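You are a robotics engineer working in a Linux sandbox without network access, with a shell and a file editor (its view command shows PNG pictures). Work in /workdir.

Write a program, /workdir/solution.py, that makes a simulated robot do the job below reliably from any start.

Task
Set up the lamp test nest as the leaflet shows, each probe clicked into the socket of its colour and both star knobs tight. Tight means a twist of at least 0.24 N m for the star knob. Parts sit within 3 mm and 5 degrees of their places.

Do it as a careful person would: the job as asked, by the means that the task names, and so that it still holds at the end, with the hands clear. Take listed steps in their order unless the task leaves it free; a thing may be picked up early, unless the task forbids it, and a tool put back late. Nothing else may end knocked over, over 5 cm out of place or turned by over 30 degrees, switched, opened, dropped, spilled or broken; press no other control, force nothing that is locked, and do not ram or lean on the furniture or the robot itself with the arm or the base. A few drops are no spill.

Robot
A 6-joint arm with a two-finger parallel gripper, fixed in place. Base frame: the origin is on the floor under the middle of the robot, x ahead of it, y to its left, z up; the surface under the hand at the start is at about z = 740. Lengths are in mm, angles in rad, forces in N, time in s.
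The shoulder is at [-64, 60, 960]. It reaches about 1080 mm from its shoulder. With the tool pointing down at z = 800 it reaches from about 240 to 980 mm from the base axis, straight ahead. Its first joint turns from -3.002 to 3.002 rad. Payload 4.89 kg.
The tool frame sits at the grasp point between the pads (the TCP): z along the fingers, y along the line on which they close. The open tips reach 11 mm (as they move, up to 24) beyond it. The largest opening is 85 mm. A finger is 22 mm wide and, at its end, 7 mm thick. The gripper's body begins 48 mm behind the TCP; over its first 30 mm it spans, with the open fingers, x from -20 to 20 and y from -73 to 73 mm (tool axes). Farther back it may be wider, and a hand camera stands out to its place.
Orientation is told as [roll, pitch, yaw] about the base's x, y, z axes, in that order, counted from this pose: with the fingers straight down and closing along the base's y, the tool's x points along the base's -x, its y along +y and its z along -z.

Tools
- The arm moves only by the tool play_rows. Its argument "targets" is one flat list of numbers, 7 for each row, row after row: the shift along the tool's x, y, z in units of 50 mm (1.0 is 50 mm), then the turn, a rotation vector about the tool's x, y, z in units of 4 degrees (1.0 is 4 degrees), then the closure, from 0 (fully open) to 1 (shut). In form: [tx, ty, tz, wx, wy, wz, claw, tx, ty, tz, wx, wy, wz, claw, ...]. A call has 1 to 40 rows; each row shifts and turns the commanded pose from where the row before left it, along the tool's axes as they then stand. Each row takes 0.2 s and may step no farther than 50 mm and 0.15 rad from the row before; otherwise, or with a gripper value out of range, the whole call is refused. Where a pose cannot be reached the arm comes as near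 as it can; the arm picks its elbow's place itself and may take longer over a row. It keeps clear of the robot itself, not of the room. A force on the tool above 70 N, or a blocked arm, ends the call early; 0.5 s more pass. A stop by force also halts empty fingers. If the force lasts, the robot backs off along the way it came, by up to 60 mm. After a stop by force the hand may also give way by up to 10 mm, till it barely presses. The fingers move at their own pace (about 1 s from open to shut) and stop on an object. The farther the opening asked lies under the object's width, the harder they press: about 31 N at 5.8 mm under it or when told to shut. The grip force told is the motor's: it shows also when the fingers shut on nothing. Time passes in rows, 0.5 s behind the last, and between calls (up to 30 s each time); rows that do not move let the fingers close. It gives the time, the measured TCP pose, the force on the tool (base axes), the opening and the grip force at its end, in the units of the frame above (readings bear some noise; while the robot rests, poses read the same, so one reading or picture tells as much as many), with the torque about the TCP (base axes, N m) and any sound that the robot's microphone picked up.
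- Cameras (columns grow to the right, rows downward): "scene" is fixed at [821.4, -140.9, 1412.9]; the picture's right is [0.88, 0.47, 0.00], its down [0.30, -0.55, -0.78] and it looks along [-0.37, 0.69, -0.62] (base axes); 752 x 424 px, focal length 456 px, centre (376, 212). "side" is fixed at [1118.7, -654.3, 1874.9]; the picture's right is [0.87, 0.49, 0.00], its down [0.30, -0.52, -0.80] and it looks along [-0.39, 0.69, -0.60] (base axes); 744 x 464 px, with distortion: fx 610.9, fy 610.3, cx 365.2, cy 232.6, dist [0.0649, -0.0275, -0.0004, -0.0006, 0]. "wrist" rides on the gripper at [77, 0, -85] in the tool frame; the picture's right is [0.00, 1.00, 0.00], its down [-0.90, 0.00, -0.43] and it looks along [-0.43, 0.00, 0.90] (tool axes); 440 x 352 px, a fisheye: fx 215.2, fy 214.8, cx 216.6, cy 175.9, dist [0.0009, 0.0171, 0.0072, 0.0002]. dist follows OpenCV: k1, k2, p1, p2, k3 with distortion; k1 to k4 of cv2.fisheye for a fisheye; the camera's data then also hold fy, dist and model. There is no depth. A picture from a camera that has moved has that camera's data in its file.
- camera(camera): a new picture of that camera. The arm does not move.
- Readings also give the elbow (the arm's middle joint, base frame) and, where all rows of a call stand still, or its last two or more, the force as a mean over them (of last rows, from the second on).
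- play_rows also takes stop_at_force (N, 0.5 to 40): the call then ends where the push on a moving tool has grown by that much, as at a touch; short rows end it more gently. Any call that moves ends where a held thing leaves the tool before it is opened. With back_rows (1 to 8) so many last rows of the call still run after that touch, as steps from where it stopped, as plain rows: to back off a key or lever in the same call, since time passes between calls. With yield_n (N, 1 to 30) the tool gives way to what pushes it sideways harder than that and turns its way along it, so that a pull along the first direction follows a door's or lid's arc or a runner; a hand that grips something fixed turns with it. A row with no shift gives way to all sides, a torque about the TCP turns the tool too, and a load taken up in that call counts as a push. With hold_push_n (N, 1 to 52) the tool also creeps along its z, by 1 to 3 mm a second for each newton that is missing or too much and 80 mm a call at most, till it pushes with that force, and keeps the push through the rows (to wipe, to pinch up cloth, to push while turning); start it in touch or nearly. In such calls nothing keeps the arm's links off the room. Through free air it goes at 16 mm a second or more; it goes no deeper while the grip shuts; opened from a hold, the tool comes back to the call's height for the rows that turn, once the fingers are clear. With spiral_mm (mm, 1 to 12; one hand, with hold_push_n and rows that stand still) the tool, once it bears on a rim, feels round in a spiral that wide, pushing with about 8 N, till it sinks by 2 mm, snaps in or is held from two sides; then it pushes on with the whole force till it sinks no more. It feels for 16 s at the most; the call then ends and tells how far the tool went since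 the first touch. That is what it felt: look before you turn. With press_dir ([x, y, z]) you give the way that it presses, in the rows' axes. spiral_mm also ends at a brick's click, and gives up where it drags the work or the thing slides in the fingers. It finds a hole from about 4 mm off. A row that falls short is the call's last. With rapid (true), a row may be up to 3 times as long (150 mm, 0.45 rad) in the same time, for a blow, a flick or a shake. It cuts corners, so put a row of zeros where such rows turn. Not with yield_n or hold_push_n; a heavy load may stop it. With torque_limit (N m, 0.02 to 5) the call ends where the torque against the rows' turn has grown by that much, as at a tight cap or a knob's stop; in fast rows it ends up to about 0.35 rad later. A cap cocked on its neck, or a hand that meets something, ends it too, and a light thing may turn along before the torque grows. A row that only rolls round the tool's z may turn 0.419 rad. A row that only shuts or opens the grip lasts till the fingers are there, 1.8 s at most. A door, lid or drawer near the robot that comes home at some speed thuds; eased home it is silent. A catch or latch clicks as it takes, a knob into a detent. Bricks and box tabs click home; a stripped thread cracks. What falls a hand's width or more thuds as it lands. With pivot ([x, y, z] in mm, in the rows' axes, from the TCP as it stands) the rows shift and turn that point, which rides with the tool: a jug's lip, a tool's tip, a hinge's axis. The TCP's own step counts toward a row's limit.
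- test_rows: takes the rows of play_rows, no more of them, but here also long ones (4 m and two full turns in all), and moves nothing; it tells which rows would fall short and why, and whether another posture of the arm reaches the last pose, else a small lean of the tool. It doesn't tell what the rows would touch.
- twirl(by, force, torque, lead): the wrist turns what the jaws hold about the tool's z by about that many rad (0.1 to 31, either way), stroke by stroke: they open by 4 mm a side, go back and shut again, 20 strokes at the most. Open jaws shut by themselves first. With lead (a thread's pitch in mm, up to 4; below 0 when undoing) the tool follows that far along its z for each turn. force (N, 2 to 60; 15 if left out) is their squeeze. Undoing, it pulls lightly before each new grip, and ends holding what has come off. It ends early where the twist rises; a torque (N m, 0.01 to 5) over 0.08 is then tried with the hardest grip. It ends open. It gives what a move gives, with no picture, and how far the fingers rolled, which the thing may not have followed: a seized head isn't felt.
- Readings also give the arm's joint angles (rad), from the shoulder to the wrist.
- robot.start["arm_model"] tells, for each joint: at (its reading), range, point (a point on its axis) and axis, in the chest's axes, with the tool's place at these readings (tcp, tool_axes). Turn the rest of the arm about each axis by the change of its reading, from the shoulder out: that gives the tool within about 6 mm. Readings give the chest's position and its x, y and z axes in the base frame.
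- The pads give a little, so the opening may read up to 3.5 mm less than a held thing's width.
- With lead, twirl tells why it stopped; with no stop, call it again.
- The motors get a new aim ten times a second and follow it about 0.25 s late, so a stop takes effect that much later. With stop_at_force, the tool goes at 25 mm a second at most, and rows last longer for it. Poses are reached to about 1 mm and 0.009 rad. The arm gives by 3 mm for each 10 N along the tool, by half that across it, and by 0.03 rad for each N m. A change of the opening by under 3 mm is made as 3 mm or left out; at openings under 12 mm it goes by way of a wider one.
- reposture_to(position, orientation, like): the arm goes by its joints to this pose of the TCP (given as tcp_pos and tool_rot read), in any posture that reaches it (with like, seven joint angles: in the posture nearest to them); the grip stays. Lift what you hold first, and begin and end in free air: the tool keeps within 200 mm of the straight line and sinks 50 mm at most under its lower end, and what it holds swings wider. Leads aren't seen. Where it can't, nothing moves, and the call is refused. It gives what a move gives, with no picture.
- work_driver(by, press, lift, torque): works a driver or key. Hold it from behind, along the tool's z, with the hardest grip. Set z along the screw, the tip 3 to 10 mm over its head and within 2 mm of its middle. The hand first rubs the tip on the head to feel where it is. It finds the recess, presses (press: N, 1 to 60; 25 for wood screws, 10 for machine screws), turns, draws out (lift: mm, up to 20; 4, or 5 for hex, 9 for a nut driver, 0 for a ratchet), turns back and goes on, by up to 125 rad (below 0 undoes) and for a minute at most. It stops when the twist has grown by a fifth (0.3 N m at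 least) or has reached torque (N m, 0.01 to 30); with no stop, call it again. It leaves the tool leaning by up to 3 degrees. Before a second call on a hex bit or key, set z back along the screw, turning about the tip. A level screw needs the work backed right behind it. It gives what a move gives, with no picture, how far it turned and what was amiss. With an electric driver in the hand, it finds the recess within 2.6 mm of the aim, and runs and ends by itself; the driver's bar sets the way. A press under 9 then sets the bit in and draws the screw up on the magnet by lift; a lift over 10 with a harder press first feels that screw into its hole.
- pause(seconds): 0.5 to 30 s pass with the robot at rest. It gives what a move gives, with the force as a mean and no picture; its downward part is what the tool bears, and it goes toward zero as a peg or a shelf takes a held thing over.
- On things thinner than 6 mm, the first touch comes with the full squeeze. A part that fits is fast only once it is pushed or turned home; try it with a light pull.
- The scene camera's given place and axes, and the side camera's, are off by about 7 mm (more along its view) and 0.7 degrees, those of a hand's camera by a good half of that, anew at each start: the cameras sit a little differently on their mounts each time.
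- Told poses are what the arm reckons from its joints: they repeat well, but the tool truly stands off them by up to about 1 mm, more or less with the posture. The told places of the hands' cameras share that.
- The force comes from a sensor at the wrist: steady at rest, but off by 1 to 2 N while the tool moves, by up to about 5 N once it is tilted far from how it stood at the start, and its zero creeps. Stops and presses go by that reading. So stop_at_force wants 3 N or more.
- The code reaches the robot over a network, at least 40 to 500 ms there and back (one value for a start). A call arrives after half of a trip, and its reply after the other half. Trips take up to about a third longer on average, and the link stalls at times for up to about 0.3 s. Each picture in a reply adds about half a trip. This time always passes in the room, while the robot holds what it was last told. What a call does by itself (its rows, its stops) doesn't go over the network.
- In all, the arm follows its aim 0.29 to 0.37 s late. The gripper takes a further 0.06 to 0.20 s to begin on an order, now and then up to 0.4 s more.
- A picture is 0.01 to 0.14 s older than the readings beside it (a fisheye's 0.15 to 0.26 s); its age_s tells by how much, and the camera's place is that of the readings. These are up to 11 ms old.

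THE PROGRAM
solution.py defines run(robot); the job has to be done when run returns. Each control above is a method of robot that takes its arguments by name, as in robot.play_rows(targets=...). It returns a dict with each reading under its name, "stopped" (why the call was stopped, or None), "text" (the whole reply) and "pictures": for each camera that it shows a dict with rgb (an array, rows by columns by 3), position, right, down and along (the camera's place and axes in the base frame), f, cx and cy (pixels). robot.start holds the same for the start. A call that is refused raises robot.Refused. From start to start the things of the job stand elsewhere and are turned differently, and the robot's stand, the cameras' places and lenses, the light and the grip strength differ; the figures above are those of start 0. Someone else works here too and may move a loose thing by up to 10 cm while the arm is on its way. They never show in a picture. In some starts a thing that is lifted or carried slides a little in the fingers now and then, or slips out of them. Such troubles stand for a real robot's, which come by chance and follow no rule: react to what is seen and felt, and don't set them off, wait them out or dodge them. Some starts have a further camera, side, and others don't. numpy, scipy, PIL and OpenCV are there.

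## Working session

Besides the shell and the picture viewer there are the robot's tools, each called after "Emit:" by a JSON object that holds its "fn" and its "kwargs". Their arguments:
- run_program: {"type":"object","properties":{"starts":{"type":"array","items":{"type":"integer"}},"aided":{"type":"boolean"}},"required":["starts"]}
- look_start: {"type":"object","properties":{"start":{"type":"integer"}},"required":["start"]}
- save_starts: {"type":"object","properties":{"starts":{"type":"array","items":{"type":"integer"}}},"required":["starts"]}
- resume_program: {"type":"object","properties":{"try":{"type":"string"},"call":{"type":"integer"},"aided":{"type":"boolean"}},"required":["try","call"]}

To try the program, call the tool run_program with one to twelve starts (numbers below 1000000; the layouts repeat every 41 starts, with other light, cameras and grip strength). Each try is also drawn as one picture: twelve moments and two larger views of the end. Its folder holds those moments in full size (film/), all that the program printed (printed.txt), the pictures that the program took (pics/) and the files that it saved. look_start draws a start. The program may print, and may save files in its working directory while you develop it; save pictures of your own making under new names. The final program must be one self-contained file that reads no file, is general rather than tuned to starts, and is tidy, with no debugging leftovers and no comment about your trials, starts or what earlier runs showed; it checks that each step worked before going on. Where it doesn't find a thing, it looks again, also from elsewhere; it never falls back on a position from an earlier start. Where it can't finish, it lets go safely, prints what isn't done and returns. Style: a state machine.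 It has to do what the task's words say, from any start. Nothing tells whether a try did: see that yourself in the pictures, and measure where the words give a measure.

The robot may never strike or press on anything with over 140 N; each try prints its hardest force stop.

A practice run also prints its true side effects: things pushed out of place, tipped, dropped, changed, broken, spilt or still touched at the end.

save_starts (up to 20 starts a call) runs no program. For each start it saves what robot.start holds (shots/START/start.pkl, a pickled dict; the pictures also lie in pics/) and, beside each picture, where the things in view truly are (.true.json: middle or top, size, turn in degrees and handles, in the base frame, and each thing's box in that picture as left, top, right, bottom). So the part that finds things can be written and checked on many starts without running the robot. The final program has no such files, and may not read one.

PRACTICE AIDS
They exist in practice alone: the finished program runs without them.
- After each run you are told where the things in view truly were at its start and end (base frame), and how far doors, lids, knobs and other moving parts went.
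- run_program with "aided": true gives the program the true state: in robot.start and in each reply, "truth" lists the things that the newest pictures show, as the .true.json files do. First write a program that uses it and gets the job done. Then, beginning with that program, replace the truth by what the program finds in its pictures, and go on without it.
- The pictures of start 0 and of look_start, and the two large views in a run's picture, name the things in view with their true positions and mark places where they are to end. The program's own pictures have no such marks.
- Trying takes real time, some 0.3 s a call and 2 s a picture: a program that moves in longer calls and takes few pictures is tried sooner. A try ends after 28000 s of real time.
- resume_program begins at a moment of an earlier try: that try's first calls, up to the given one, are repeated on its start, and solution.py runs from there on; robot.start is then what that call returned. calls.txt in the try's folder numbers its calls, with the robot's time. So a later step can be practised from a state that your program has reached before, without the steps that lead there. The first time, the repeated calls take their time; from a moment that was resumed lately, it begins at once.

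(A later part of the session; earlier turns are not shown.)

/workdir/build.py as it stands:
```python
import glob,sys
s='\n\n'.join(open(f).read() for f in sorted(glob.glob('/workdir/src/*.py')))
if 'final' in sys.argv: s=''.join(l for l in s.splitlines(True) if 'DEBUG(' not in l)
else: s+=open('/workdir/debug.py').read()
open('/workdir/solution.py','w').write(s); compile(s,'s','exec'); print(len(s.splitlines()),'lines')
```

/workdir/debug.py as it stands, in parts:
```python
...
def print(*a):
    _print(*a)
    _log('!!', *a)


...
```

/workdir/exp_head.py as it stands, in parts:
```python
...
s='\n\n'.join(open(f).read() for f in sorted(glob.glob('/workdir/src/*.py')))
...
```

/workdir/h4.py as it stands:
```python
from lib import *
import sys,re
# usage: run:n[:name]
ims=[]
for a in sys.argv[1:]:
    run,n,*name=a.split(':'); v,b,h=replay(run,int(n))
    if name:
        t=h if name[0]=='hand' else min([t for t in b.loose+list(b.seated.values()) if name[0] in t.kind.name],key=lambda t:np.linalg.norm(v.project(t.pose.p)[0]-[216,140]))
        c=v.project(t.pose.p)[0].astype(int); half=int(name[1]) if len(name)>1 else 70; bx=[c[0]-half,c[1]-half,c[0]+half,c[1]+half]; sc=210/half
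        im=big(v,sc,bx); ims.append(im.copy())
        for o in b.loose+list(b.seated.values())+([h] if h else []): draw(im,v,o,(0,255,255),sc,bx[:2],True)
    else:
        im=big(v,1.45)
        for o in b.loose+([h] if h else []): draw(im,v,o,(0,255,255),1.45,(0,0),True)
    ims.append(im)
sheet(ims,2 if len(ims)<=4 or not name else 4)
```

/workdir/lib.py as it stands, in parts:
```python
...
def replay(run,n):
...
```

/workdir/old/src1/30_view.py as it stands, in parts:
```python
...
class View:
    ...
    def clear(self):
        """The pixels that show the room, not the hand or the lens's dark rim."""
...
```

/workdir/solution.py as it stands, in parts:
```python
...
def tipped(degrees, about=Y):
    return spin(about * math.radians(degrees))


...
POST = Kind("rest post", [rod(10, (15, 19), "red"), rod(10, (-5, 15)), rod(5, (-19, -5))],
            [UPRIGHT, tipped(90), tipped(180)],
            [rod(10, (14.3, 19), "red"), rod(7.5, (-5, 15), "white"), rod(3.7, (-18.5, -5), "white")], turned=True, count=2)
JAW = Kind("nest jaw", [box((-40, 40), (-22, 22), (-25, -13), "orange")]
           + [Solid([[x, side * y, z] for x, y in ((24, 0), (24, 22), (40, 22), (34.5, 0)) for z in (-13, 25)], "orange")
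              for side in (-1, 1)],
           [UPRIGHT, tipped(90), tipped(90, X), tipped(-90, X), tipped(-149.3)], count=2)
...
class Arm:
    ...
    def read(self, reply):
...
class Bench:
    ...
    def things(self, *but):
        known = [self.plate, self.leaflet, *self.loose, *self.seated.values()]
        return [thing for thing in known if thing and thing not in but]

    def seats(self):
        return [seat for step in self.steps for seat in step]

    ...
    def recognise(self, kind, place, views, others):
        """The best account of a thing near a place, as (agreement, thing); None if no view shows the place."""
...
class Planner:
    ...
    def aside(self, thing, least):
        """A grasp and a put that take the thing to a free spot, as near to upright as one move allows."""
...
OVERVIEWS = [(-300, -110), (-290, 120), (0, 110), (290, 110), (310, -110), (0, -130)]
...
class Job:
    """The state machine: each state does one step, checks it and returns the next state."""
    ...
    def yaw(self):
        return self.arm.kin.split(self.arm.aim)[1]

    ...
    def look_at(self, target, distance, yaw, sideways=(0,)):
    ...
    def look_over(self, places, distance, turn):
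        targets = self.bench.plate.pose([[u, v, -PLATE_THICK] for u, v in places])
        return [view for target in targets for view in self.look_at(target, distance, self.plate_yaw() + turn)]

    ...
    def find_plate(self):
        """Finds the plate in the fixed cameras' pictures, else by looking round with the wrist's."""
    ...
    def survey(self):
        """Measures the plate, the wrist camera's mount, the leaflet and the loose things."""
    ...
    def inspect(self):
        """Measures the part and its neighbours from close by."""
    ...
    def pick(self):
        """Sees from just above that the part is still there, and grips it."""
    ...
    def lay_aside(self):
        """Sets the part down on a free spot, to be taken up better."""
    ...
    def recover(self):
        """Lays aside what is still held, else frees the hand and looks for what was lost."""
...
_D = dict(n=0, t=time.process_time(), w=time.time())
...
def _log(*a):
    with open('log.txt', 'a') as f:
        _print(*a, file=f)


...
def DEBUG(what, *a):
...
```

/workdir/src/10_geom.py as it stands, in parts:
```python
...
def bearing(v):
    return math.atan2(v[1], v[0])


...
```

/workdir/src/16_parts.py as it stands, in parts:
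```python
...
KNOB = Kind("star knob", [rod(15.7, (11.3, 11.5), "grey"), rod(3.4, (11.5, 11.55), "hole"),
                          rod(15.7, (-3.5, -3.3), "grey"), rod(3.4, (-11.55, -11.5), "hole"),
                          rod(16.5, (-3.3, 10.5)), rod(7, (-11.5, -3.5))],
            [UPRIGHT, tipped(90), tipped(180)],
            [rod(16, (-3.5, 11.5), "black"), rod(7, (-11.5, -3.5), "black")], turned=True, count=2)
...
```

View /workdir/v/a.png

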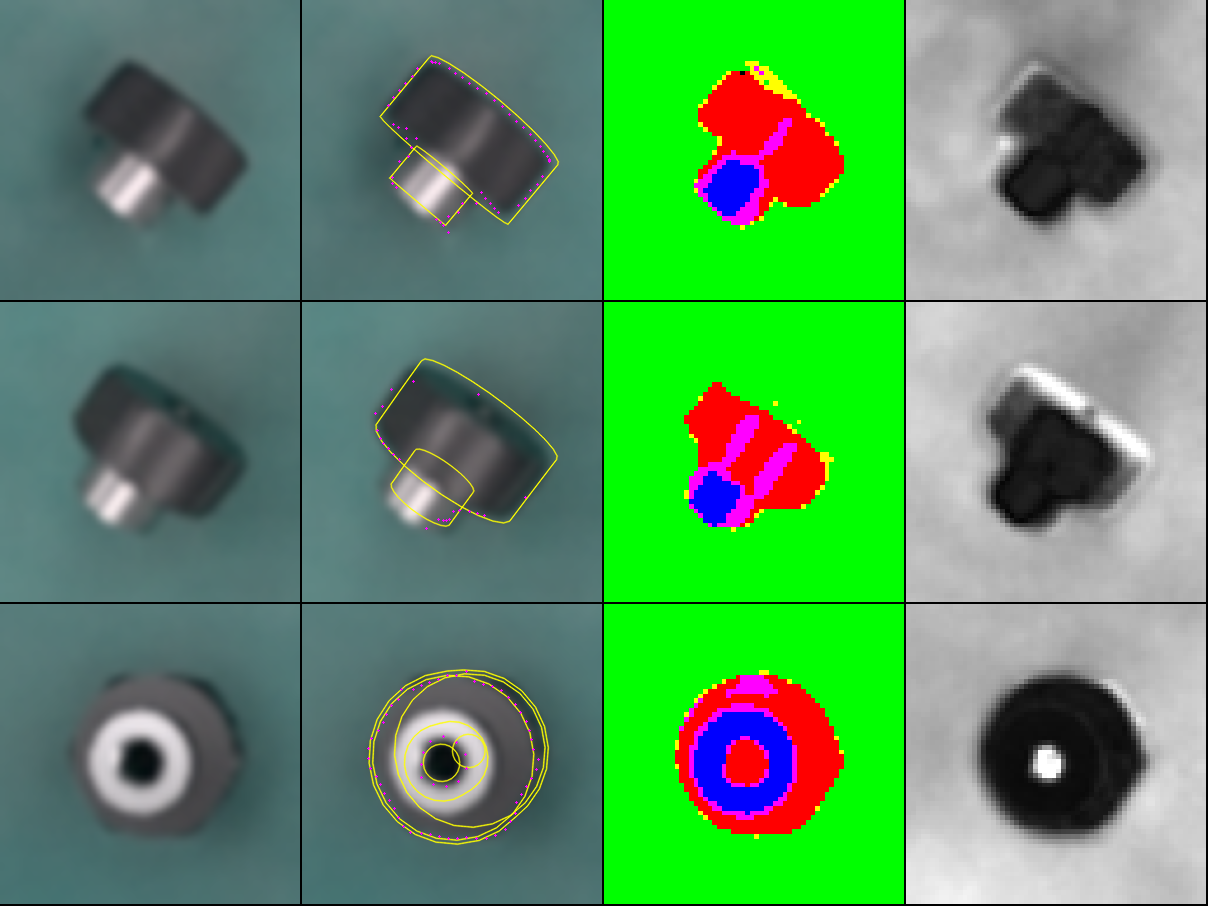

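```bash
cd /workdir; sed -n 305,375p runs/020_start1048/log.txt | cut -c1-200; grep -n -B12 -A12 "rest post is not" runs/020_start1057/log.txt | cut -c1-180 | grep -v "truth\|fit h\|short"
```

```text
   fit check nest jaw #68 d=[-0.6  0.8 -0.2] rot=[-0.2  0.5 -0.3] agree 0.77 vis 0.54
   fit check nest jaw #68 d=[0.3 0.  0.2] rot=[-0.4  0.  -0.5] agree 0.80 vis 0.55
CHOOSE nest jaw t=500 cpu=35 wall=376 
INSPECT star knob t=500 cpu=35 wall=376 
      rated #70 probe rack [(0.45, 1.0), (0.45, 1.0)]
      rated #70 post rack [(0.59, 1.0), (0.59, 1.0)]
      rated #70 star knob [(0.64, 0.0), (0.51, -0.03), (0.25, -1.0), (0.2, 1.0)]
      rated #70 star knob [(0.63, 0.0), (0.54, 0.0), (0.33, 1.0)]
   found star knob 0.6296673180581267
PLAN star knob t=506 cpu=36 wall=380 
PICK star knob t=506 cpu=36 wall=381 at [364.  641.9 756.4] tilt 90 | grasp c1.0 lean 35 o48 w34 | put c1.9 lean 55 o48 lay_aside
   fit pick star knob #71 d=[-0.3  1.5  0. ] rot=[ 0.  -0.  -0.1] agree 0.59 vis 0.36
   truth pick star knob true-expected [-118.3 -322.1   -5.4] true-fit [-119.2 -323.4   -5.4] tilt 0 fit 90.0 exp 90.0 yaw 101.0 fit 38.0
!! Setback in pick: the fingers closed to 40.0 mm, not on the star knob
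RECOVER star knob t=517 cpu=36 wall=385 
CHOOSE star knob t=520 cpu=36 wall=386 
INSPECT star knob t=520 cpu=36 wall=386 
      rated #73 probe rack [(0.67, 1.0), (0.67, 1.0)]
      rated #73 post rack [(0.69, 1.0), (0.69, 1.0)]
      rated #73 star knob [(0.51, 0.16), (0.42, 0.0), (0.13, -0.0), (0.11, 1.0)]
      rated #73 star knob [(0.33, 1.0), (0.29, 0.0), (0.29, 0.0), (0.2, 0.98)]
      rated #73 star knob [(0.35, 1.0), (0.29, 0.0), (0.28, 0.0)]
PLAN star knob t=526 cpu=38 wall=391 
PICK star knob t=526 cpu=38 wall=393 at [366.5 643.9 756.3] tilt 81 | grasp c1.4 lean 35 o48 w34 | put c1.3 lean 46 o48 lay_aside
   fit pick star knob #74 d=[-1.  -1.5 -0. ] rot=[ 0.  -0.  -1.9] agree 0.62 vis 0.35
   truth pick star knob true-expected [-116.3 -323.6   -5.3] true-fit [-114.5 -323.3   -5.3] tilt 0 fit 80.7 exp 80.7 yaw 101.0 fit 42.0
     r 539.5 [352.1, 631.3, 774.7] F [2.6, 0.5, -0.8] M [0.01, 0.27, 0.13] o 0.0 29.5 stopped in row 1: the held thing left the tool; the commanded pose is  {}
!! Setback in pick: the fingers closed to 0.0 mm, not on the star knob
RECOVER star knob t=540 cpu=39 wall=398 
CHOOSE star knob t=543 cpu=39 wall=400 
INSPECT star knob t=543 cpu=39 wall=400 
      rated #76 probe rack [(0.56, 1.0), (0.56, 1.0)]
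      rated #76 post rack [(0.69, 1.0), (0.69, 1.0)]
      rated #76 star knob [(0.37, 1.0), (0.3, 0.99), (0.26, 0.0), (0.23, -0.0)]
PLAN star knob t=548 cpu=39 wall=403 
PICK star knob t=548 cpu=39 wall=403 at [380.8 638.  751.4] tilt 0 | grasp c1.4 lean 0 o48 w34 | put c0.0 lean 0 o48 bring
   fit pick star knob #77 d=[ 0.5 -3.3  0. ] rot=[0. 0. 0.] agree 0.22 vis 0.50
   truth pick star knob true-expected [265.2 201.2  -0.4] true-fit [262.1 199.8  -0.4] tilt 0 fit 0.0 exp 0.0 yaw 101.0 fit -105.0
!! Setback in pick: the star knob is no longer where it was
RECOVER star knob t=556 cpu=39 wall=407 
CHOOSE star knob t=558 cpu=39 wall=407 
INSPECT star knob t=558 cpu=39 wall=407 
      rated #79 probe rack [(0.7, 1.0), (0.7, 1.0)]
      rated #79 post rack [(0.66, 1.0), (0.66, 1.0)]
      rated #79 star knob [(0.33, 0.29), (0.23, 0.0), (0.22, 1.0), (0.15, 0.0)]
      rated #79 star knob [(0.19, -0.0), (0.18, 1.0), (0.17, 0.0), (0.06, -1.0)]
      rated #79 star knob [(0.24, 1.0), (0.06, -0.0), (0.04, 0.0)]
!! The star knob is not where it was.
CHOOSE star knob t=563 cpu=41 wall=411 
SEARCH star knob t=563 cpu=41 wall=411 
      rated #85 probe rack [(0.62, 1.0), (0.62, 1.0)]
      rated #85 post rack [(0.74, 1.0), (0.74, 1.0)]
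      rated #85 star knob [(0.9, 1.0), (0.71, 0.0), (0.65, -0.0), (0.25, -1.0)]
      rated #85 star knob [(0.35, 1.0), (0.2, 0.0), (0.18, -0.0), (0.13, -1.0)]
      rated #85 star knob [(0.09, 1.0), (-0.76, -1.0), (-344.6, 0.0), (-524.95, -0.0)]
      rated #85 star knob [(0.76, 1.0), (0.64, 0.0), (0.62, 0.0)]
      rated #85 star knob [(0.42, 0.91), (0.41, 1.0), (0.31, -0.0), (0.29, -0.97)]
      rated #85 star knob [(0.38, -0.0), (0.26, 0.0), (0.21, 1.0)]
      rated #85 star knob [(0.11, 1.0), (-1.15, -1.0), (-49.29, 0.0), (-61.45, -0.0)]
      rated #85 star knob [(0.32, 1.0), (0.1, -0.0), (0.07, 0.0)]
      rated #85 star knob [(0.2, 0.0), (0.17, 1.0), (0.16, 0.0)]
   found star knob 0.9012037066250149
      rated #85 star knob [(0.35, 1.0), (0.2, 0.0), (0.18, -0.0), (0.13, -1.0)]
      rated #85 star knob [(0.09, 1.0), (-0.76, -1.0), (-344.6, 0.0), (-524.95, -0.0)]
      rated #85 star knob [(0.76, 1.0), (0.64, 0.0), (0.62, 0.0)]
      rated #85 star knob [(0.42, 0.91), (0.41, 1.0), (0.31, -0.0), (0.29, -0.97)]
      rated #85 star knob [(0.38, -0.0), (0.26, 0.0), (0.21, 1.0)]
      rated #85 star knob [(0.11, 1.0), (-1.15, -1.0), (-49.29, 0.0), (-61.45, -0.0)]
      rated #85 star knob [(0.32, 1.0), (0.1, -0.0), (0.07, 0.0)]
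      rated #85 star knob [(0.2, 0.0), (0.17, 1.0), (0.16, 0.0)]
   found star knob 0.7595758664345993
186-   touch 0.0
187-NOTE_SEATED green probe t=385 cpu=29 wall=305 
188-CHOOSE green probe t=385 cpu=29 wall=305 
189-CHECK green probe t=385 cpu=29 wall=305 
190-   fit check yellow probe #39 d=[-0.4  0.1 -1.5] rot=[-0.3  0.   0.3] agree 0.84 vis 0.50
191-   fit check blue probe #39 d=[-0.1  0.  -1.3] rot=[-0.2  0.  -0.1] agree 0.76 vis 0.63
192-   fit check green probe #39 d=[-0.1 -0.1 -0.6] rot=[-0.1  0.4 -0.1] agree 0.89 vis 0.63
193-CHOOSE green probe t=393 cpu=30 wall=311 
194-INSPECT rest post t=393 cpu=30 wall=311 
195-      rated #41 probe rack [(0.9, 1.0), (0.9, 1.0)]
196-      rated #41 rest post [(0.54, 0.0)]
197-   found rest post 0.536546521469141
198:!! The rest post is not where it was.
199-CHOOSE rest post t=399 cpu=30 wall=314 
200-INSPECT rest post t=399 cpu=30 wall=314 
201-      rated #43 post rack [(0.84, 1.0), (0.84, 1.0)]
202-      rated #43 rest post [(0.9, 0.99), (0.88, 1.0)]
203-      rated #43 rest post [(0.56, 0.0)]
204-PLAN rest post t=406 cpu=30 wall=318 
205-PICK rest post t=406 cpu=32 wall=320 at [337.4 626.9 749.8] tilt 90 | grasp c2.3 lean 45 o34 w20 | put c1.3 lean 45 o34 bring
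206-   fit pick rest post #44 d=[-0.5  0.3 -0. ] rot=[0. 0. 2.] agree 0.62 vis 0.77
208-BRING rest post t=423 cpu=32 wall=327 
```

```bash
cd /workdir; grep -n "found\|^SEARCH\|^SURVEY" runs/020_start1048/log.txt | head -30; python3 - <<'E'
from lib import *
for n in (13,20,30,40,50,60,69,71):
    v,b,h=replay('020_start1048',n); print(n,[(t.kind.name,t.pose.p.round().tolist(),round(math.degrees(bearing(t.pose.R[:,0])))) for t in b.loose if 'rack' in t.kind.name or t.kind is KNOB]); print('    ',[(t['name'],t['centre'],t['yaw']) for t in v.truth if 'rack' in t['name']])
E
python3 h4.py 020_start1048:69 020_start1048:70 020_start1048:71 020_start1048:73
```

```text
2:SURVEY  t=3 cpu=2 wall=3 
15:   found probe rack 0.7759660710293637
30:   found post rack 0.9515585085981866
33:   found nest jaw 0.8895439659910258
35:   found nest jaw 0.8747949438275215
53:   found star knob 0.9055772977344736
70:   found star knob 0.8461962160050126
73:   found rest post 0.8861764235404074
75:   found rest post 0.8786826212975721
77:   found blue probe 0.6375954511017708
79:   found yellow probe 0.8040383635006643
81:   found green probe 0.6849958660316979
126:   found blue probe 0.8320260927613237
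164:   found probe rack 0.6526900576286309
214:   found star knob 0.6190934933158098
239:   found post rack 0.910274396012483
313:   found star knob 0.6296673180581267
354:SEARCH star knob t=563 cpu=41 wall=411 
366:   found star knob 0.9012037066250149
375:   found star knob 0.7595758664345993
13 [('probe rack', [406.0, 682.0, 741.0], 135), ('post rack', [-151.0, 618.0, 740.0], -135), ('star knob', [507.0, 330.0, 752.0], -5), ('star knob', [934.0, 172.0, 751.0], 1)]
     [('probe rack', [406.0, 683.0, 752.0], -45.0), ('post rack', [269.0, 689.0, 752.0], -46.0)]
20 [('probe rack', [406.0, 682.0, 741.0], 135), ('post rack', [-151.0, 618.0, 740.0], -135), ('star knob', [507.0, 330.0, 751.0], 2), ('star knob', [934.0, 172.0, 751.0], 1)]
     [('probe rack', [406.0, 683.0, 752.0], -45.0), ('post rack', [269.0, 689.0, 752.0], -46.0)]
30 [('probe rack', [403.0, 680.0, 740.0], 135), ('post rack', [-151.0, 618.0, 740.0], -135), ('star knob', [507.0, 330.0, 751.0], 2), ('star knob', [934.0, 172.0, 751.0], 1)]
     [('post rack', [269.0, 689.0, 752.0], -46.0), ('probe rack', [406.0, 683.0, 752.0], -45.0)]
40 [('post rack', [-151.0, 618.0, 740.0], -135), ('star knob', [507.0, 330.0, 751.0], 2), ('star knob', [934.0, 172.0, 751.0], 1), ('probe rack', [284.0, 702.0, 739.0], 134)]
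     [('probe rack', [406.0, 683.0, 752.0], -45.0), ('post rack', [269.0, 689.0, 752.0], -46.0)]
50 [('star knob', [934.0, 172.0, 751.0], 1), ('probe rack', [265.0, 685.0, 740.0], -46), ('star knob', [361.0, 645.0, 756.0], 76), ('post rack', [421.0, 696.0, 740.0], -45)]
     [('post rack', [269.0, 689.0, 752.0], -46.0), ('probe rack', [406.0, 683.0, 752.0], -45.0)]
60 [('star knob', [934.0, 172.0, 751.0], 1), ('probe rack', [265.0, 685.0, 740.0], -46), ('star knob', [361.0, 645.0, 756.0], 76), ('post rack', [421.0, 696.0, 740.0], -45)]
     [('probe rack', [406.0, 683.0, 752.0], -45.0), ('post rack', [269.0, 689.0, 752.0], -46.0)]
69 [('star knob', [934.0, 172.0, 751.0], 1), ('probe rack', [265.0, 685.0, 740.0], -46), ('star knob', [361.0, 645.0, 756.0], 76), ('post rack', [421.0, 696.0, 740.0], -45)]
     [('probe rack', [406.0, 683.0, 752.0], -45.0), ('post rack', [269.0, 689.0, 752.0], -46.0)]
71 [('probe rack', [266.0, 687.0, 740.0], -47), ('star knob', [364.0, 642.0, 756.0], -118), ('post rack', [401.0, 677.0, 740.0], -45), ('star knob', [440.0, 709.0, 756.0], 35)]
     [('probe rack', [406.0, 683.0, 752.0], -45.0), ('post rack', [269.0, 689.0, 752.0], -46.0)]
```

View /workdir/v/a.png

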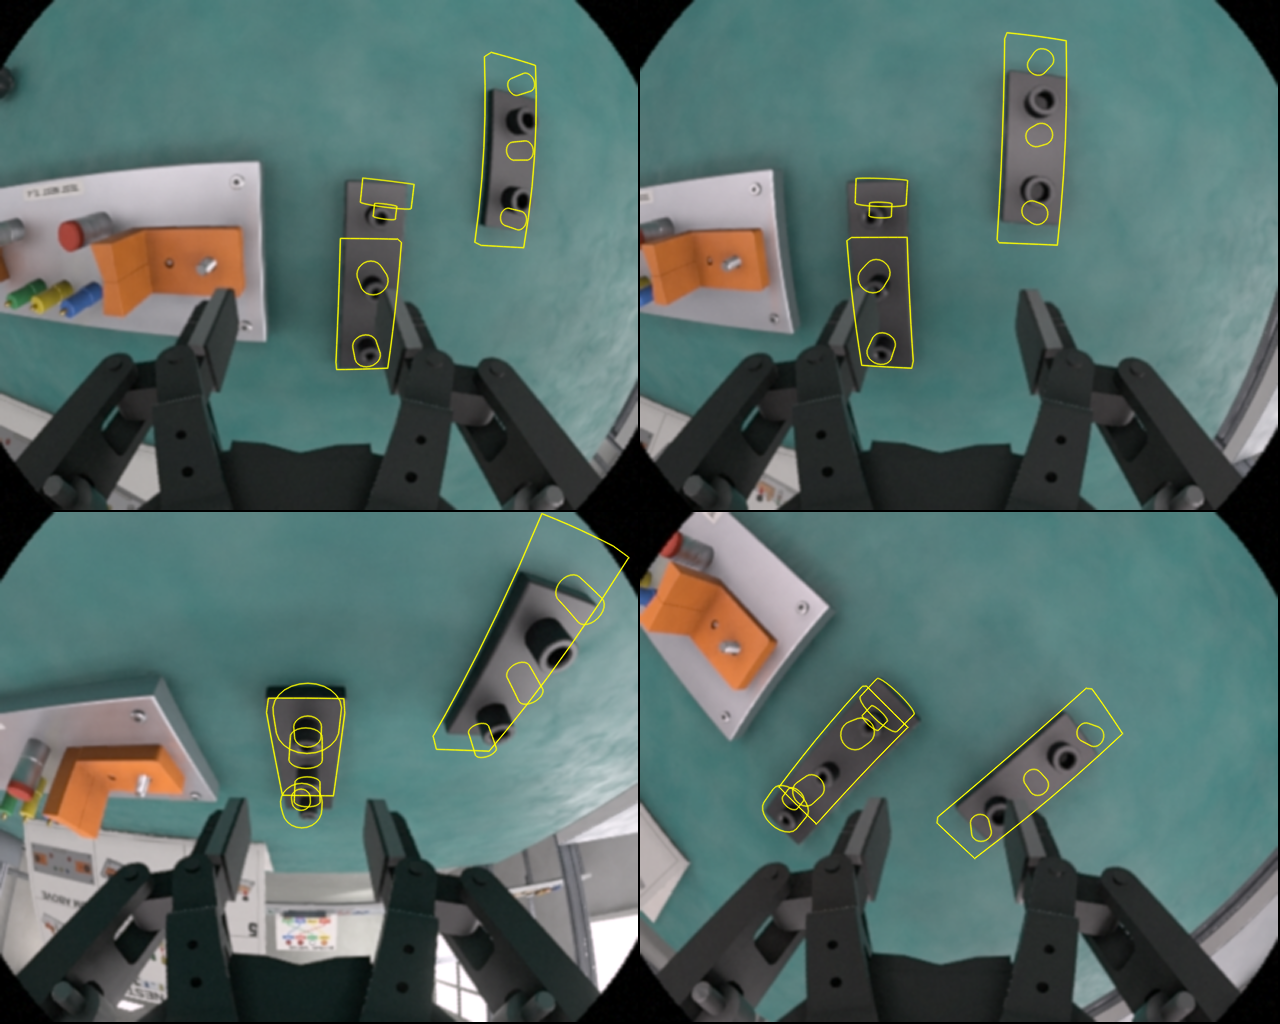

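```bash
cd /workdir; cat exp_head.py; cat > e4.py <<'E'
import sys
def scramble(j, chains, far=True):
    """Development only: lays parts down in their rare poses and takes pictures of them."""
    global resting_order
    normal = resting_order
    for kind, index, rests in chains:
        parts = [t for t in j.bench.loose if t.kind is kind]
        if len(parts) <= index: continue
        j.part = parts[index]; j.seat = next(s for s in j.bench.seats() if s.kind is kind)
        try:
            j.inspect()
            for rest in rests:
                resting_order = lambda k: [rest]
                pair = j.planner.aside(j.part, 0.8)
                resting_order = normal
                if not pair: _log('!! no pair', kind.name); break
                (j.grasp, j.put), j.onward = pair, j.lay_aside
                DEBUG('state', 'pick', j)
                j.pick(); j.lay_aside()
                for dist, turn in ((190, 0), (190, 1.2), (260, -0.7))[:3 if far else 1]:
                    views = j.look_at(j.part.pose.p, dist, j.yaw() + turn, (-45, 45))
                    r = j.bench.recognise(kind, j.part.pose.p, views, j.bench.things(j.part))
                    _log('   sample', kind.name, _D['n'], round(j.part.pose.R[2, 2], 1), r and r[0])
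        except Setback as e:
            resting_order = normal
            _log('!! scramble', e); j.recover()
    j.tries.clear()


def run(robot):
    j = Job(robot); j.find_plate(); j.survey()
    scramble(j, [(KNOB, 0, [KNOB.rests[1]]), (KNOB, 1, [KNOB.rests[1], KNOB.rests[2]]), (POST, 0, [POST.rests[1], POST.rests[2]]),
                 (JAW, 0, [JAW.rests[2]]), (JAW, 1, [JAW.rest(tipped(-100))])])
    _log('   final views', _D['n'] + 1)
    j.look_over(OVERVIEWS, 330, 0.0)
E
python3 build.py; cat e4.py >> solution.py; python3 -c "compile(open('solution.py').read(),'s','exec')"
```

```text
import glob
s='\n\n'.join(open(f).read() for f in sorted(glob.glob('/workdir/src/*.py')))
import sys
open('/workdir/solution.py','w').write(s+'\ndef DEBUG(*a): pass\n'+'''
def rep(a,n):
    r=a.reply
    print(n,r['time'],r['tcp_pos'],r['tool_rot'],'F',r['force'],r.get('mean force'),'M',r['moment'],'o',r['opening'],(r['stopped'] or '')[:100],r.get('heard',''))
'''+open(sys.argv[1]).read())
1756 lines
```

Emit:
{"fn": "run_program", "kwargs": {"starts": [1059,1060,1062,1063,1064,1065,1025,1028], "aided": true}}

```text
start 1059: the program ran to its end; ended at 366 s after 197 calls; force stops 0; side effects: none; picture: runs/021_start1059/film.png
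truly, at the start (base frame, mm): rest post middle [271.0, 705.0, 759.0], turned 158.0 degrees; nest jaw middle [505.0, 258.0, 765.0], turned 145.0 degrees; rest post middle [259.0, 658.0, 759.0], turned 62.0 degrees; nest jaw middle [732.0, 435.0, 765.0], turned -109.0 degrees; blue test probe middle [292.0, 590.0, 747.0], turned -146.0 degrees; yellow test probe middle [467.0, 593.0, 751.0], turned 139.0 degrees; green test probe middle [464.0, 717.0, 747.0], turned -167.0 degrees; star knob middle [776.0, 254.0, 751.0], turned 122.0 degrees; star knob middle [796.0, 82.0, 751.0], turned 56.0 degrees
truly, at the end (base frame, mm):

start 1060: the program ran to its end; ended at 398 s after 181 calls; force stops 0; side effects: none; picture: runs/021_start1060/film.png
truly, at the start (base frame, mm): rest post middle [219.0, 665.0, 759.0], turned -59.0 degrees; nest jaw middle [548.0, 178.0, 765.0], turned -93.0 degrees; rest post middle [248.0, 735.0, 759.0], turned -160.0 degrees; nest jaw middle [784.0, 268.0, 765.0], turned -84.0 degrees; blue test probe middle [650.0, 456.0, 751.0], turned 41.0 degrees; yellow test probe middle [351.0, 677.0, 747.0], turned 126.0 degrees; green test probe middle [291.0, 577.0, 747.0], turned 100.0 degrees; star knob middle [798.0, 508.0, 751.0], turned 114.0 degrees; star knob middle [475.0, 310.0, 751.0], turned -48.0 degrees
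truly, at the end (base frame, mm): rest post middle [219.0, 665.0, 759.0], turned -59.0 degrees; nest jaw middle [629.0, 161.0, 762.0], turned 57.0 degrees; rest post middle [600.0, 20.0, 750.0], turned -119.0 degrees; nest jaw middle [784.0, 268.0, 765.0], turned -84.0 degrees; blue test probe middle [650.0, 456.0, 751.0], turned 41.0 degrees; yellow test probe middle [351.0, 677.0, 747.0], turned 126.0 degrees; green test probe middle [291.0, 577.0, 747.0], turned 100.0 degrees; star knob middle [120.0, 557.0, 751.0], turned 163.0 degrees; star knob middle [475.0, 310.0, 751.0], turned -48.0 degrees; probe rack middle [370.0, 651.0, 752.0], turned -53.0 degrees; post rack middle [308.0, 711.0, 752.0], turned -45.0 degrees; leaflet middle [653.0, 755.0, 873.0], turned -44.0 degrees

start 1062: the program ran to its end; ended at 317 s after 154 calls; force stops 0; side effects: none; picture: runs/021_start1062/film.png
truly, at the start (base frame, mm): rest post middle [253.0, 820.0, 759.0], turned -102.0 degrees; nest jaw middle [699.0, 428.0, 765.0], turned -89.0 degrees; rest post middle [317.0, 809.0, 759.0], turned 73.0 degrees; nest jaw middle [654.0, 305.0, 765.0], turned 64.0 degrees; blue test probe middle [263.0, 607.0, 747.0], turned -1.0 degrees; yellow test probe middle [166.0, 744.0, 747.0], turned 76.0 degrees; green test probe middle [447.0, 667.0, 747.0], turned 16.0 degrees; star knob middle [718.0, 123.0, 751.0], turned 174.0 degrees; star knob middle [583.0, 554.0, 751.0], turned 50.0 degrees
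truly, at the end (base frame, mm): rest post middle [253.0, 820.0, 759.0], turned -102.0 degrees; nest jaw middle [699.0, 428.0, 765.0], turned -89.0 degrees; rest post middle [290.0, 860.0, 750.0], turned 28.0 degrees; nest jaw middle [625.0, 201.0, 749.0], turned -2.0 degrees; blue test probe middle [263.0, 607.0, 747.0], turned -1.0 degrees; yellow test probe middle [166.0, 744.0, 747.0], turned 76.0 degrees; green test probe middle [447.0, 667.0, 747.0], turned 16.0 degrees; star knob middle [718.0, 123.0, 751.0], turned 174.0 degrees; star knob middle [114.0, 566.0, 751.0], turned -77.0 degrees; probe rack middle [336.0, 682.0, 752.0], turned -45.0 degrees; post rack middle [272.0, 746.0, 752.0], turned -45.0 degrees; leaflet middle [788.0, 617.0, 873.0], turned -37.0 degrees

start 1063: the program ran to its end; ended at 323 s after 168 calls; force stops 0; side effects: none; picture: runs/021_start1063/film.png
truly, at the start (base frame, mm): rest post middle [168.0, 721.0, 759.0], turned -53.0 degrees; nest jaw middle [291.0, 395.0, 765.0], turned 114.0 degrees; rest post middle [234.0, 721.0, 759.0], turned -35.0 degrees; nest jaw middle [452.0, 318.0, 765.0], turned -42.0 degrees; blue test probe middle [320.0, 799.0, 747.0], turned 164.0 degrees; yellow test probe middle [361.0, 750.0, 747.0], turned 42.0 degrees; green test probe middle [381.0, 640.0, 753.0], turned 28.0 degrees; star knob middle [581.0, 331.0, 751.0], turned 168.0 degrees; star knob middle [530.0, 520.0, 751.0], turned 133.0 degrees
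truly, at the end (base frame, mm): rest post middle [168.0, 721.0, 759.0], turned -53.0 degrees; nest jaw middle [213.0, 453.0, 762.0], turned 118.0 degrees; rest post middle [101.0, 564.0, 750.0], turned -30.0 degrees; nest jaw middle [452.0, 318.0, 765.0], turned -42.0 degrees; blue test probe middle [320.0, 799.0, 747.0], turned 164.0 degrees; yellow test probe middle [361.0, 750.0, 747.0], turned 42.0 degrees; green test probe middle [381.0, 640.0, 753.0], turned 28.0 degrees; star knob middle [591.0, 204.0, 751.0], turned 50.0 degrees; star knob middle [530.0, 520.0, 751.0], turned 133.0 degrees; probe rack middle [265.0, 682.0, 752.0], turned -45.0 degrees; leaflet middle [694.0, 665.0, 873.0], turned -48.0 degrees

start 1064: the program ran to its end; ended at 366 s after 177 calls; force stops 0; side effects: none; picture: runs/021_start1064/film.png
truly, at the start (base frame, mm): rest post middle [425.0, 627.0, 759.0], turned 180.0 degrees; nest jaw middle [740.0, 256.0, 765.0], turned 121.0 degrees; rest post middle [478.0, 634.0, 759.0], turned 85.0 degrees; nest jaw middle [661.0, 501.0, 765.0], turned -48.0 degrees; blue test probe middle [539.0, 617.0, 747.0], turned 71.0 degrees; yellow test probe middle [507.0, 381.0, 753.0], turned -146.0 degrees; green test probe middle [270.0, 793.0, 747.0], turned 98.0 degrees; star knob middle [476.0, 285.0, 751.0], turned 156.0 degrees; star knob middle [563.0, 274.0, 751.0], turned 53.0 degrees
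truly, at the end (base frame, mm): rest post middle [425.0, 627.0, 759.0], turned 180.0 degrees; nest jaw middle [333.0, 427.0, 749.0], turned 29.0 degrees; rest post middle [204.0, 531.0, 750.0], turned 120.0 degrees; nest jaw middle [661.0, 501.0, 765.0], turned -48.0 degrees; blue test probe middle [539.0, 617.0, 747.0], turned 71.0 degrees; yellow test probe middle [507.0, 381.0, 753.0], turned -146.0 degrees; green test probe middle [270.0, 793.0, 747.0], turned 98.0 degrees; star knob middle [476.0, 285.0, 751.0], turned 156.0 degrees; star knob middle [601.0, 135.0, 751.0], turned 136.0 degrees; probe rack middle [371.0, 647.0, 752.0], turned -45.0 degrees; post rack middle [307.0, 711.0, 752.0], turned -45.0 degrees; leaflet middle [669.0, 740.0, 873.0], turned -43.0 degrees

start 1065: the program ran to its end; ended at 327 s after 177 calls; force stops 0; side effects: none; picture: runs/021_start1065/film.png
truly, at the start (base frame, mm): rest post middle [361.0, 484.0, 759.0], turned 87.0 degrees; nest jaw middle [712.0, 446.0, 765.0], turned 64.0 degrees; rest post middle [439.0, 490.0, 759.0], turned 158.0 degrees; nest jaw middle [794.0, 206.0, 765.0], turned -55.0 degrees; blue test probe middle [622.0, 482.0, 747.0], turned 173.0 degrees; yellow test probe middle [465.0, 674.0, 747.0], turned 139.0 degrees; green test probe middle [524.0, 633.0, 747.0], turned -7.0 degrees; star knob middle [518.0, 279.0, 751.0], turned -63.0 degrees; star knob middle [683.0, 182.0, 751.0], turned -141.0 degrees; post rack middle [378.0, 640.0, 752.0], turned -45.0 degrees; probe rack middle [448.0, 616.0, 752.0], turned -49.0 degrees
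truly, at the end (base frame, mm):

start 1025: the program ran to its end; ended at 367 s after 177 calls; force stops 0; side effects: none; picture: runs/021_start1025/film.png
truly, at the start (base frame, mm): rest post middle [526.0, 677.0, 759.0], turned -70.0 degrees; nest jaw middle [734.0, 274.0, 765.0], turned -139.0 degrees; rest post middle [477.0, 730.0, 759.0], turned 6.0 degrees; nest jaw middle [673.0, 572.0, 765.0], turned 136.0 degrees; blue test probe middle [232.0, 847.0, 747.0], turned 19.0 degrees; yellow test probe middle [255.0, 914.0, 747.0], turned -133.0 degrees; green test probe middle [582.0, 621.0, 747.0], turned 125.0 degrees; star knob middle [397.0, 347.0, 751.0], turned 18.0 degrees; star knob middle [762.0, 437.0, 751.0], turned 2.0 degrees
truly, at the end (base frame, mm):

start 1028: the program ran to its end; ended at 266 s after 135 calls; force stops 0; side effects: none; picture: runs/021_start1028/film.png
truly, at the start (base frame, mm): rest post middle [357.0, 807.0, 759.0], turned 88.0 degrees; nest jaw middle [888.0, 296.0, 765.0], turned -106.0 degrees; rest post middle [382.0, 659.0, 759.0], turned 121.0 degrees; nest jaw middle [797.0, 170.0, 765.0], turned -101.0 degrees; blue test probe middle [498.0, 774.0, 747.0], turned 123.0 degrees; yellow test probe middle [452.0, 584.0, 747.0], turned 18.0 degrees; green test probe middle [540.0, 413.0, 747.0], turned -74.0 degrees; star knob middle [724.0, 523.0, 751.0], turned 64.0 degrees; star knob middle [959.0, 349.0, 751.0], turned 72.0 degrees
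truly, at the end (base frame, mm): rest post middle [357.0, 807.0, 759.0], turned 88.0 degrees; nest jaw middle [321.0, 512.0, 749.0], turned 30.0 degrees; rest post middle [574.0, 255.0, 759.0], turned 113.0 degrees; nest jaw middle [797.0, 170.0, 765.0], turned -101.0 degrees; blue test probe middle [498.0, 774.0, 747.0], turned 123.0 degrees; yellow test probe middle [452.0, 584.0, 747.0], turned 18.0 degrees; green test probe middle [540.0, 413.0, 747.0], turned -74.0 degrees; star knob middle [552.0, 243.0, 757.0], turned 90.0 degrees; star knob middle [959.0, 349.0, 751.0], turned 72.0 degrees; probe rack middle [451.0, 644.0, 752.0], turned -48.0 degrees; leaflet middle [818.0, 661.0, 873.0], turned -53.0 degrees; post rack middle [378.0, 711.0, 752.0], turned -45.0 degrees
The star knob is not where it was.
```

```bash
cd /workdir; python3 build.py; for d in runs/021_*; do echo $d; grep -E "sample|^!!" $d/log.txt | awk '{ if ($1=="sample") printf "%s:%s:%s:%.2f ", $3,$4,$5,$6; else printf "\n  %s\n", substr($0,1,130)}'; echo; done; sed -n '/def recognise/,/def spots/p' src/45_bench.py >/dev/null
```

```text
1756 lines
runs/021_start1025
knob:17:-0.0:0.48 knob:19:-0.0:0.36 knob:21:-0.0:0.48 knob:26:0.0:0.48 knob:28:0.0:0.44 knob:30:0.0:0.47 knob:33:-1.0:0.71 knob:35:-1.0:0.70 knob:37:-1.0:0.77 post:42:0.0:0.56 post:44:0.0:0.57 post:46:0.0:0.60 
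  !! scramble the rest post is no longer where it was
jaw:52:-0.0:0.84 jaw:54:-0.0:0.80 jaw:56:-0.0:0.67 
  !! no pair nest jaw

runs/021_start1028
knob:17:-0.0:0.30 knob:19:-0.0:0.28 knob:21:-0.0:0.38 
  !! The star knob is not where it was.

  !! scramble the star knob is no longer where it was
post:29:-0.0:0.15 post:31:-0.0:0.16 post:33:-0.0:0.19 
  !! scramble the rest post is no longer where it was

  !! no pair nest jaw
jaw:41:-0.2:0.86 jaw:43:-0.2:0.86 jaw:45:-0.2:0.86 
runs/021_start1059
knob:17:0.0:0.49 knob:19:0.0:0.33 knob:21:0.0:0.53 knob:26:0.0:0.48 knob:28:0.0:0.31 knob:30:0.0:0.49 knob:33:-1.0:0.73 knob:35:-1.0:0.73 knob:37:-1.0:0.76 post:42:-0.0:0.60 post:44:-0.0:0.64 post:46:-0.0:0.61 post:49:-1.0:0.13 post:51:-1.0:0.09 post:53:-1.0:0.14 jaw:58:0.0:0.82 jaw:60:0.0:0.82 jaw:62:0.0:0.75 
  !! no pair nest jaw

runs/021_start1060
knob:17:-0.0:0.35 knob:19:-0.0:0.37 knob:21:-0.0:0.43 knob:26:0.0:0.36 knob:28:0.0:0.32 knob:30:0.0:0.43 knob:33:-1.0:0.71 knob:35:-1.0:0.72 knob:37:-1.0:0.73 post:42:-0.0:0.56 post:44:-0.0:0.52 post:46:-0.0:0.60 
  !! scramble the rest post is no longer where it was
jaw:52:0.0:0.82 jaw:54:0.0:0.86 jaw:56:0.0:0.85 
  !! no pair nest jaw

runs/021_start1062
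knob:17:0.0:0.32 knob:19:0.0:0.26 knob:21:0.0:0.36 knob:26:-0.0:0.31 knob:28:-0.0:0.28 knob:30:-0.0:0.35 knob:33:-1.0:0.70 knob:35:-1.0:0.75 knob:37:-1.0:0.74 
  !! scramble the rest post is no longer where it was

  !! no pair nest jaw
jaw:47:-0.2:0.79 jaw:49:-0.2:0.82 jaw:51:-0.2:0.82 
runs/021_start1063
knob:17:-0.0:0.43 knob:19:-0.0:0.37 knob:21:-0.0:0.53 knob:26:0.0:0.46 knob:28:0.0:0.39 knob:30:0.0:0.52 
  !! scramble the arm was stopped on its way: stopped in row 22: the held thing left the tool; the commanded pose is now the measure
post:38:-0.0:0.54 post:40:-0.0:0.63 post:42:-0.0:0.60 
  !! scramble the rest post is no longer where it was
jaw:48:0.0:0.83 jaw:50:0.0:0.81 jaw:52:0.0:0.65 
  !! no pair nest jaw

runs/021_start1064
knob:17:-0.0:0.43 knob:19:-0.0:0.41 knob:21:-0.0:0.54 knob:26:-0.0:0.45 knob:28:-0.0:0.36 knob:30:-0.0:0.48 knob:33:-1.0:0.75 knob:35:-1.0:0.74 knob:37:-1.0:0.74 post:42:-0.0:0.59 post:44:-0.0:0.67 post:46:-0.0:0.66 
  !! scramble the rest post is no longer where it was

  !! no pair nest jaw
jaw:54:-0.2:0.84 jaw:56:-0.2:0.85 jaw:58:-0.2:0.86 
runs/021_start1065
knob:17:0.0:0.42 knob:19:0.0:0.37 knob:21:0.0:0.49 knob:26:0.0:0.43 knob:28:0.0:0.43 knob:30:0.0:0.47 knob:33:-1.0:0.73 knob:35:-1.0:0.74 knob:37:-1.0:0.78 post:42:-0.0:0.62 post:44:-0.0:0.68 post:46:-0.0:0.64 
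  !! scramble the rest post is no longer where it was
jaw:52:-0.0:0.76 jaw:54:-0.0:0.83 jaw:56:-0.0:0.77 
  !! no pair nest jaw
```

```bash
cd /workdir; ls; wc -l src/*.py; ls runs | tail -30
```

```text
__pycache__
ba.py
build.py
cal.pkl
debug.py
e1.py
e2.py
e3.py
e4.py
ed.py
exp_head.py
h1.py
h2.py
h3.py
h4.py
h5.py
h6.py
lib.py
lib0.py
m1.py
m2.py
m3.py
mc.py
mc2.py
old
pics
runs
shots
show.py
solution.py
src
start0
summ.py
t1.py
t10.py
t11.py
t12.py
t2.py
t3.py
t4.py
t5.py
t6.py
t7.py
t8.py
t9.py
tr.py
v
x0.npy
   15 src/00_head.py
   87 src/10_geom.py
  120 src/15_shapes.py
   83 src/16_parts.py
  165 src/20_arm.py
  169 src/30_view.py
   89 src/35_fit.py
   50 src/40_plate.py
  211 src/45_bench.py
  286 src/50_plan.py
  399 src/60_job.py
 1674 total
019_start1034
019_start1036
019_start1037
019_start1038
019_start1039
019_start1040
019_start1041
019_start1042
019_start1043
019_start24
020_start1045
020_start1046
020_start1047
020_start1048
020_start1050
020_start1051
020_start1053
020_start1054
020_start1055
020_start1056
020_start1057
020_start1058
021_start1025
021_start1028
021_start1059
021_start1060
021_start1062
021_start1063
021_start1064
021_start1065
```

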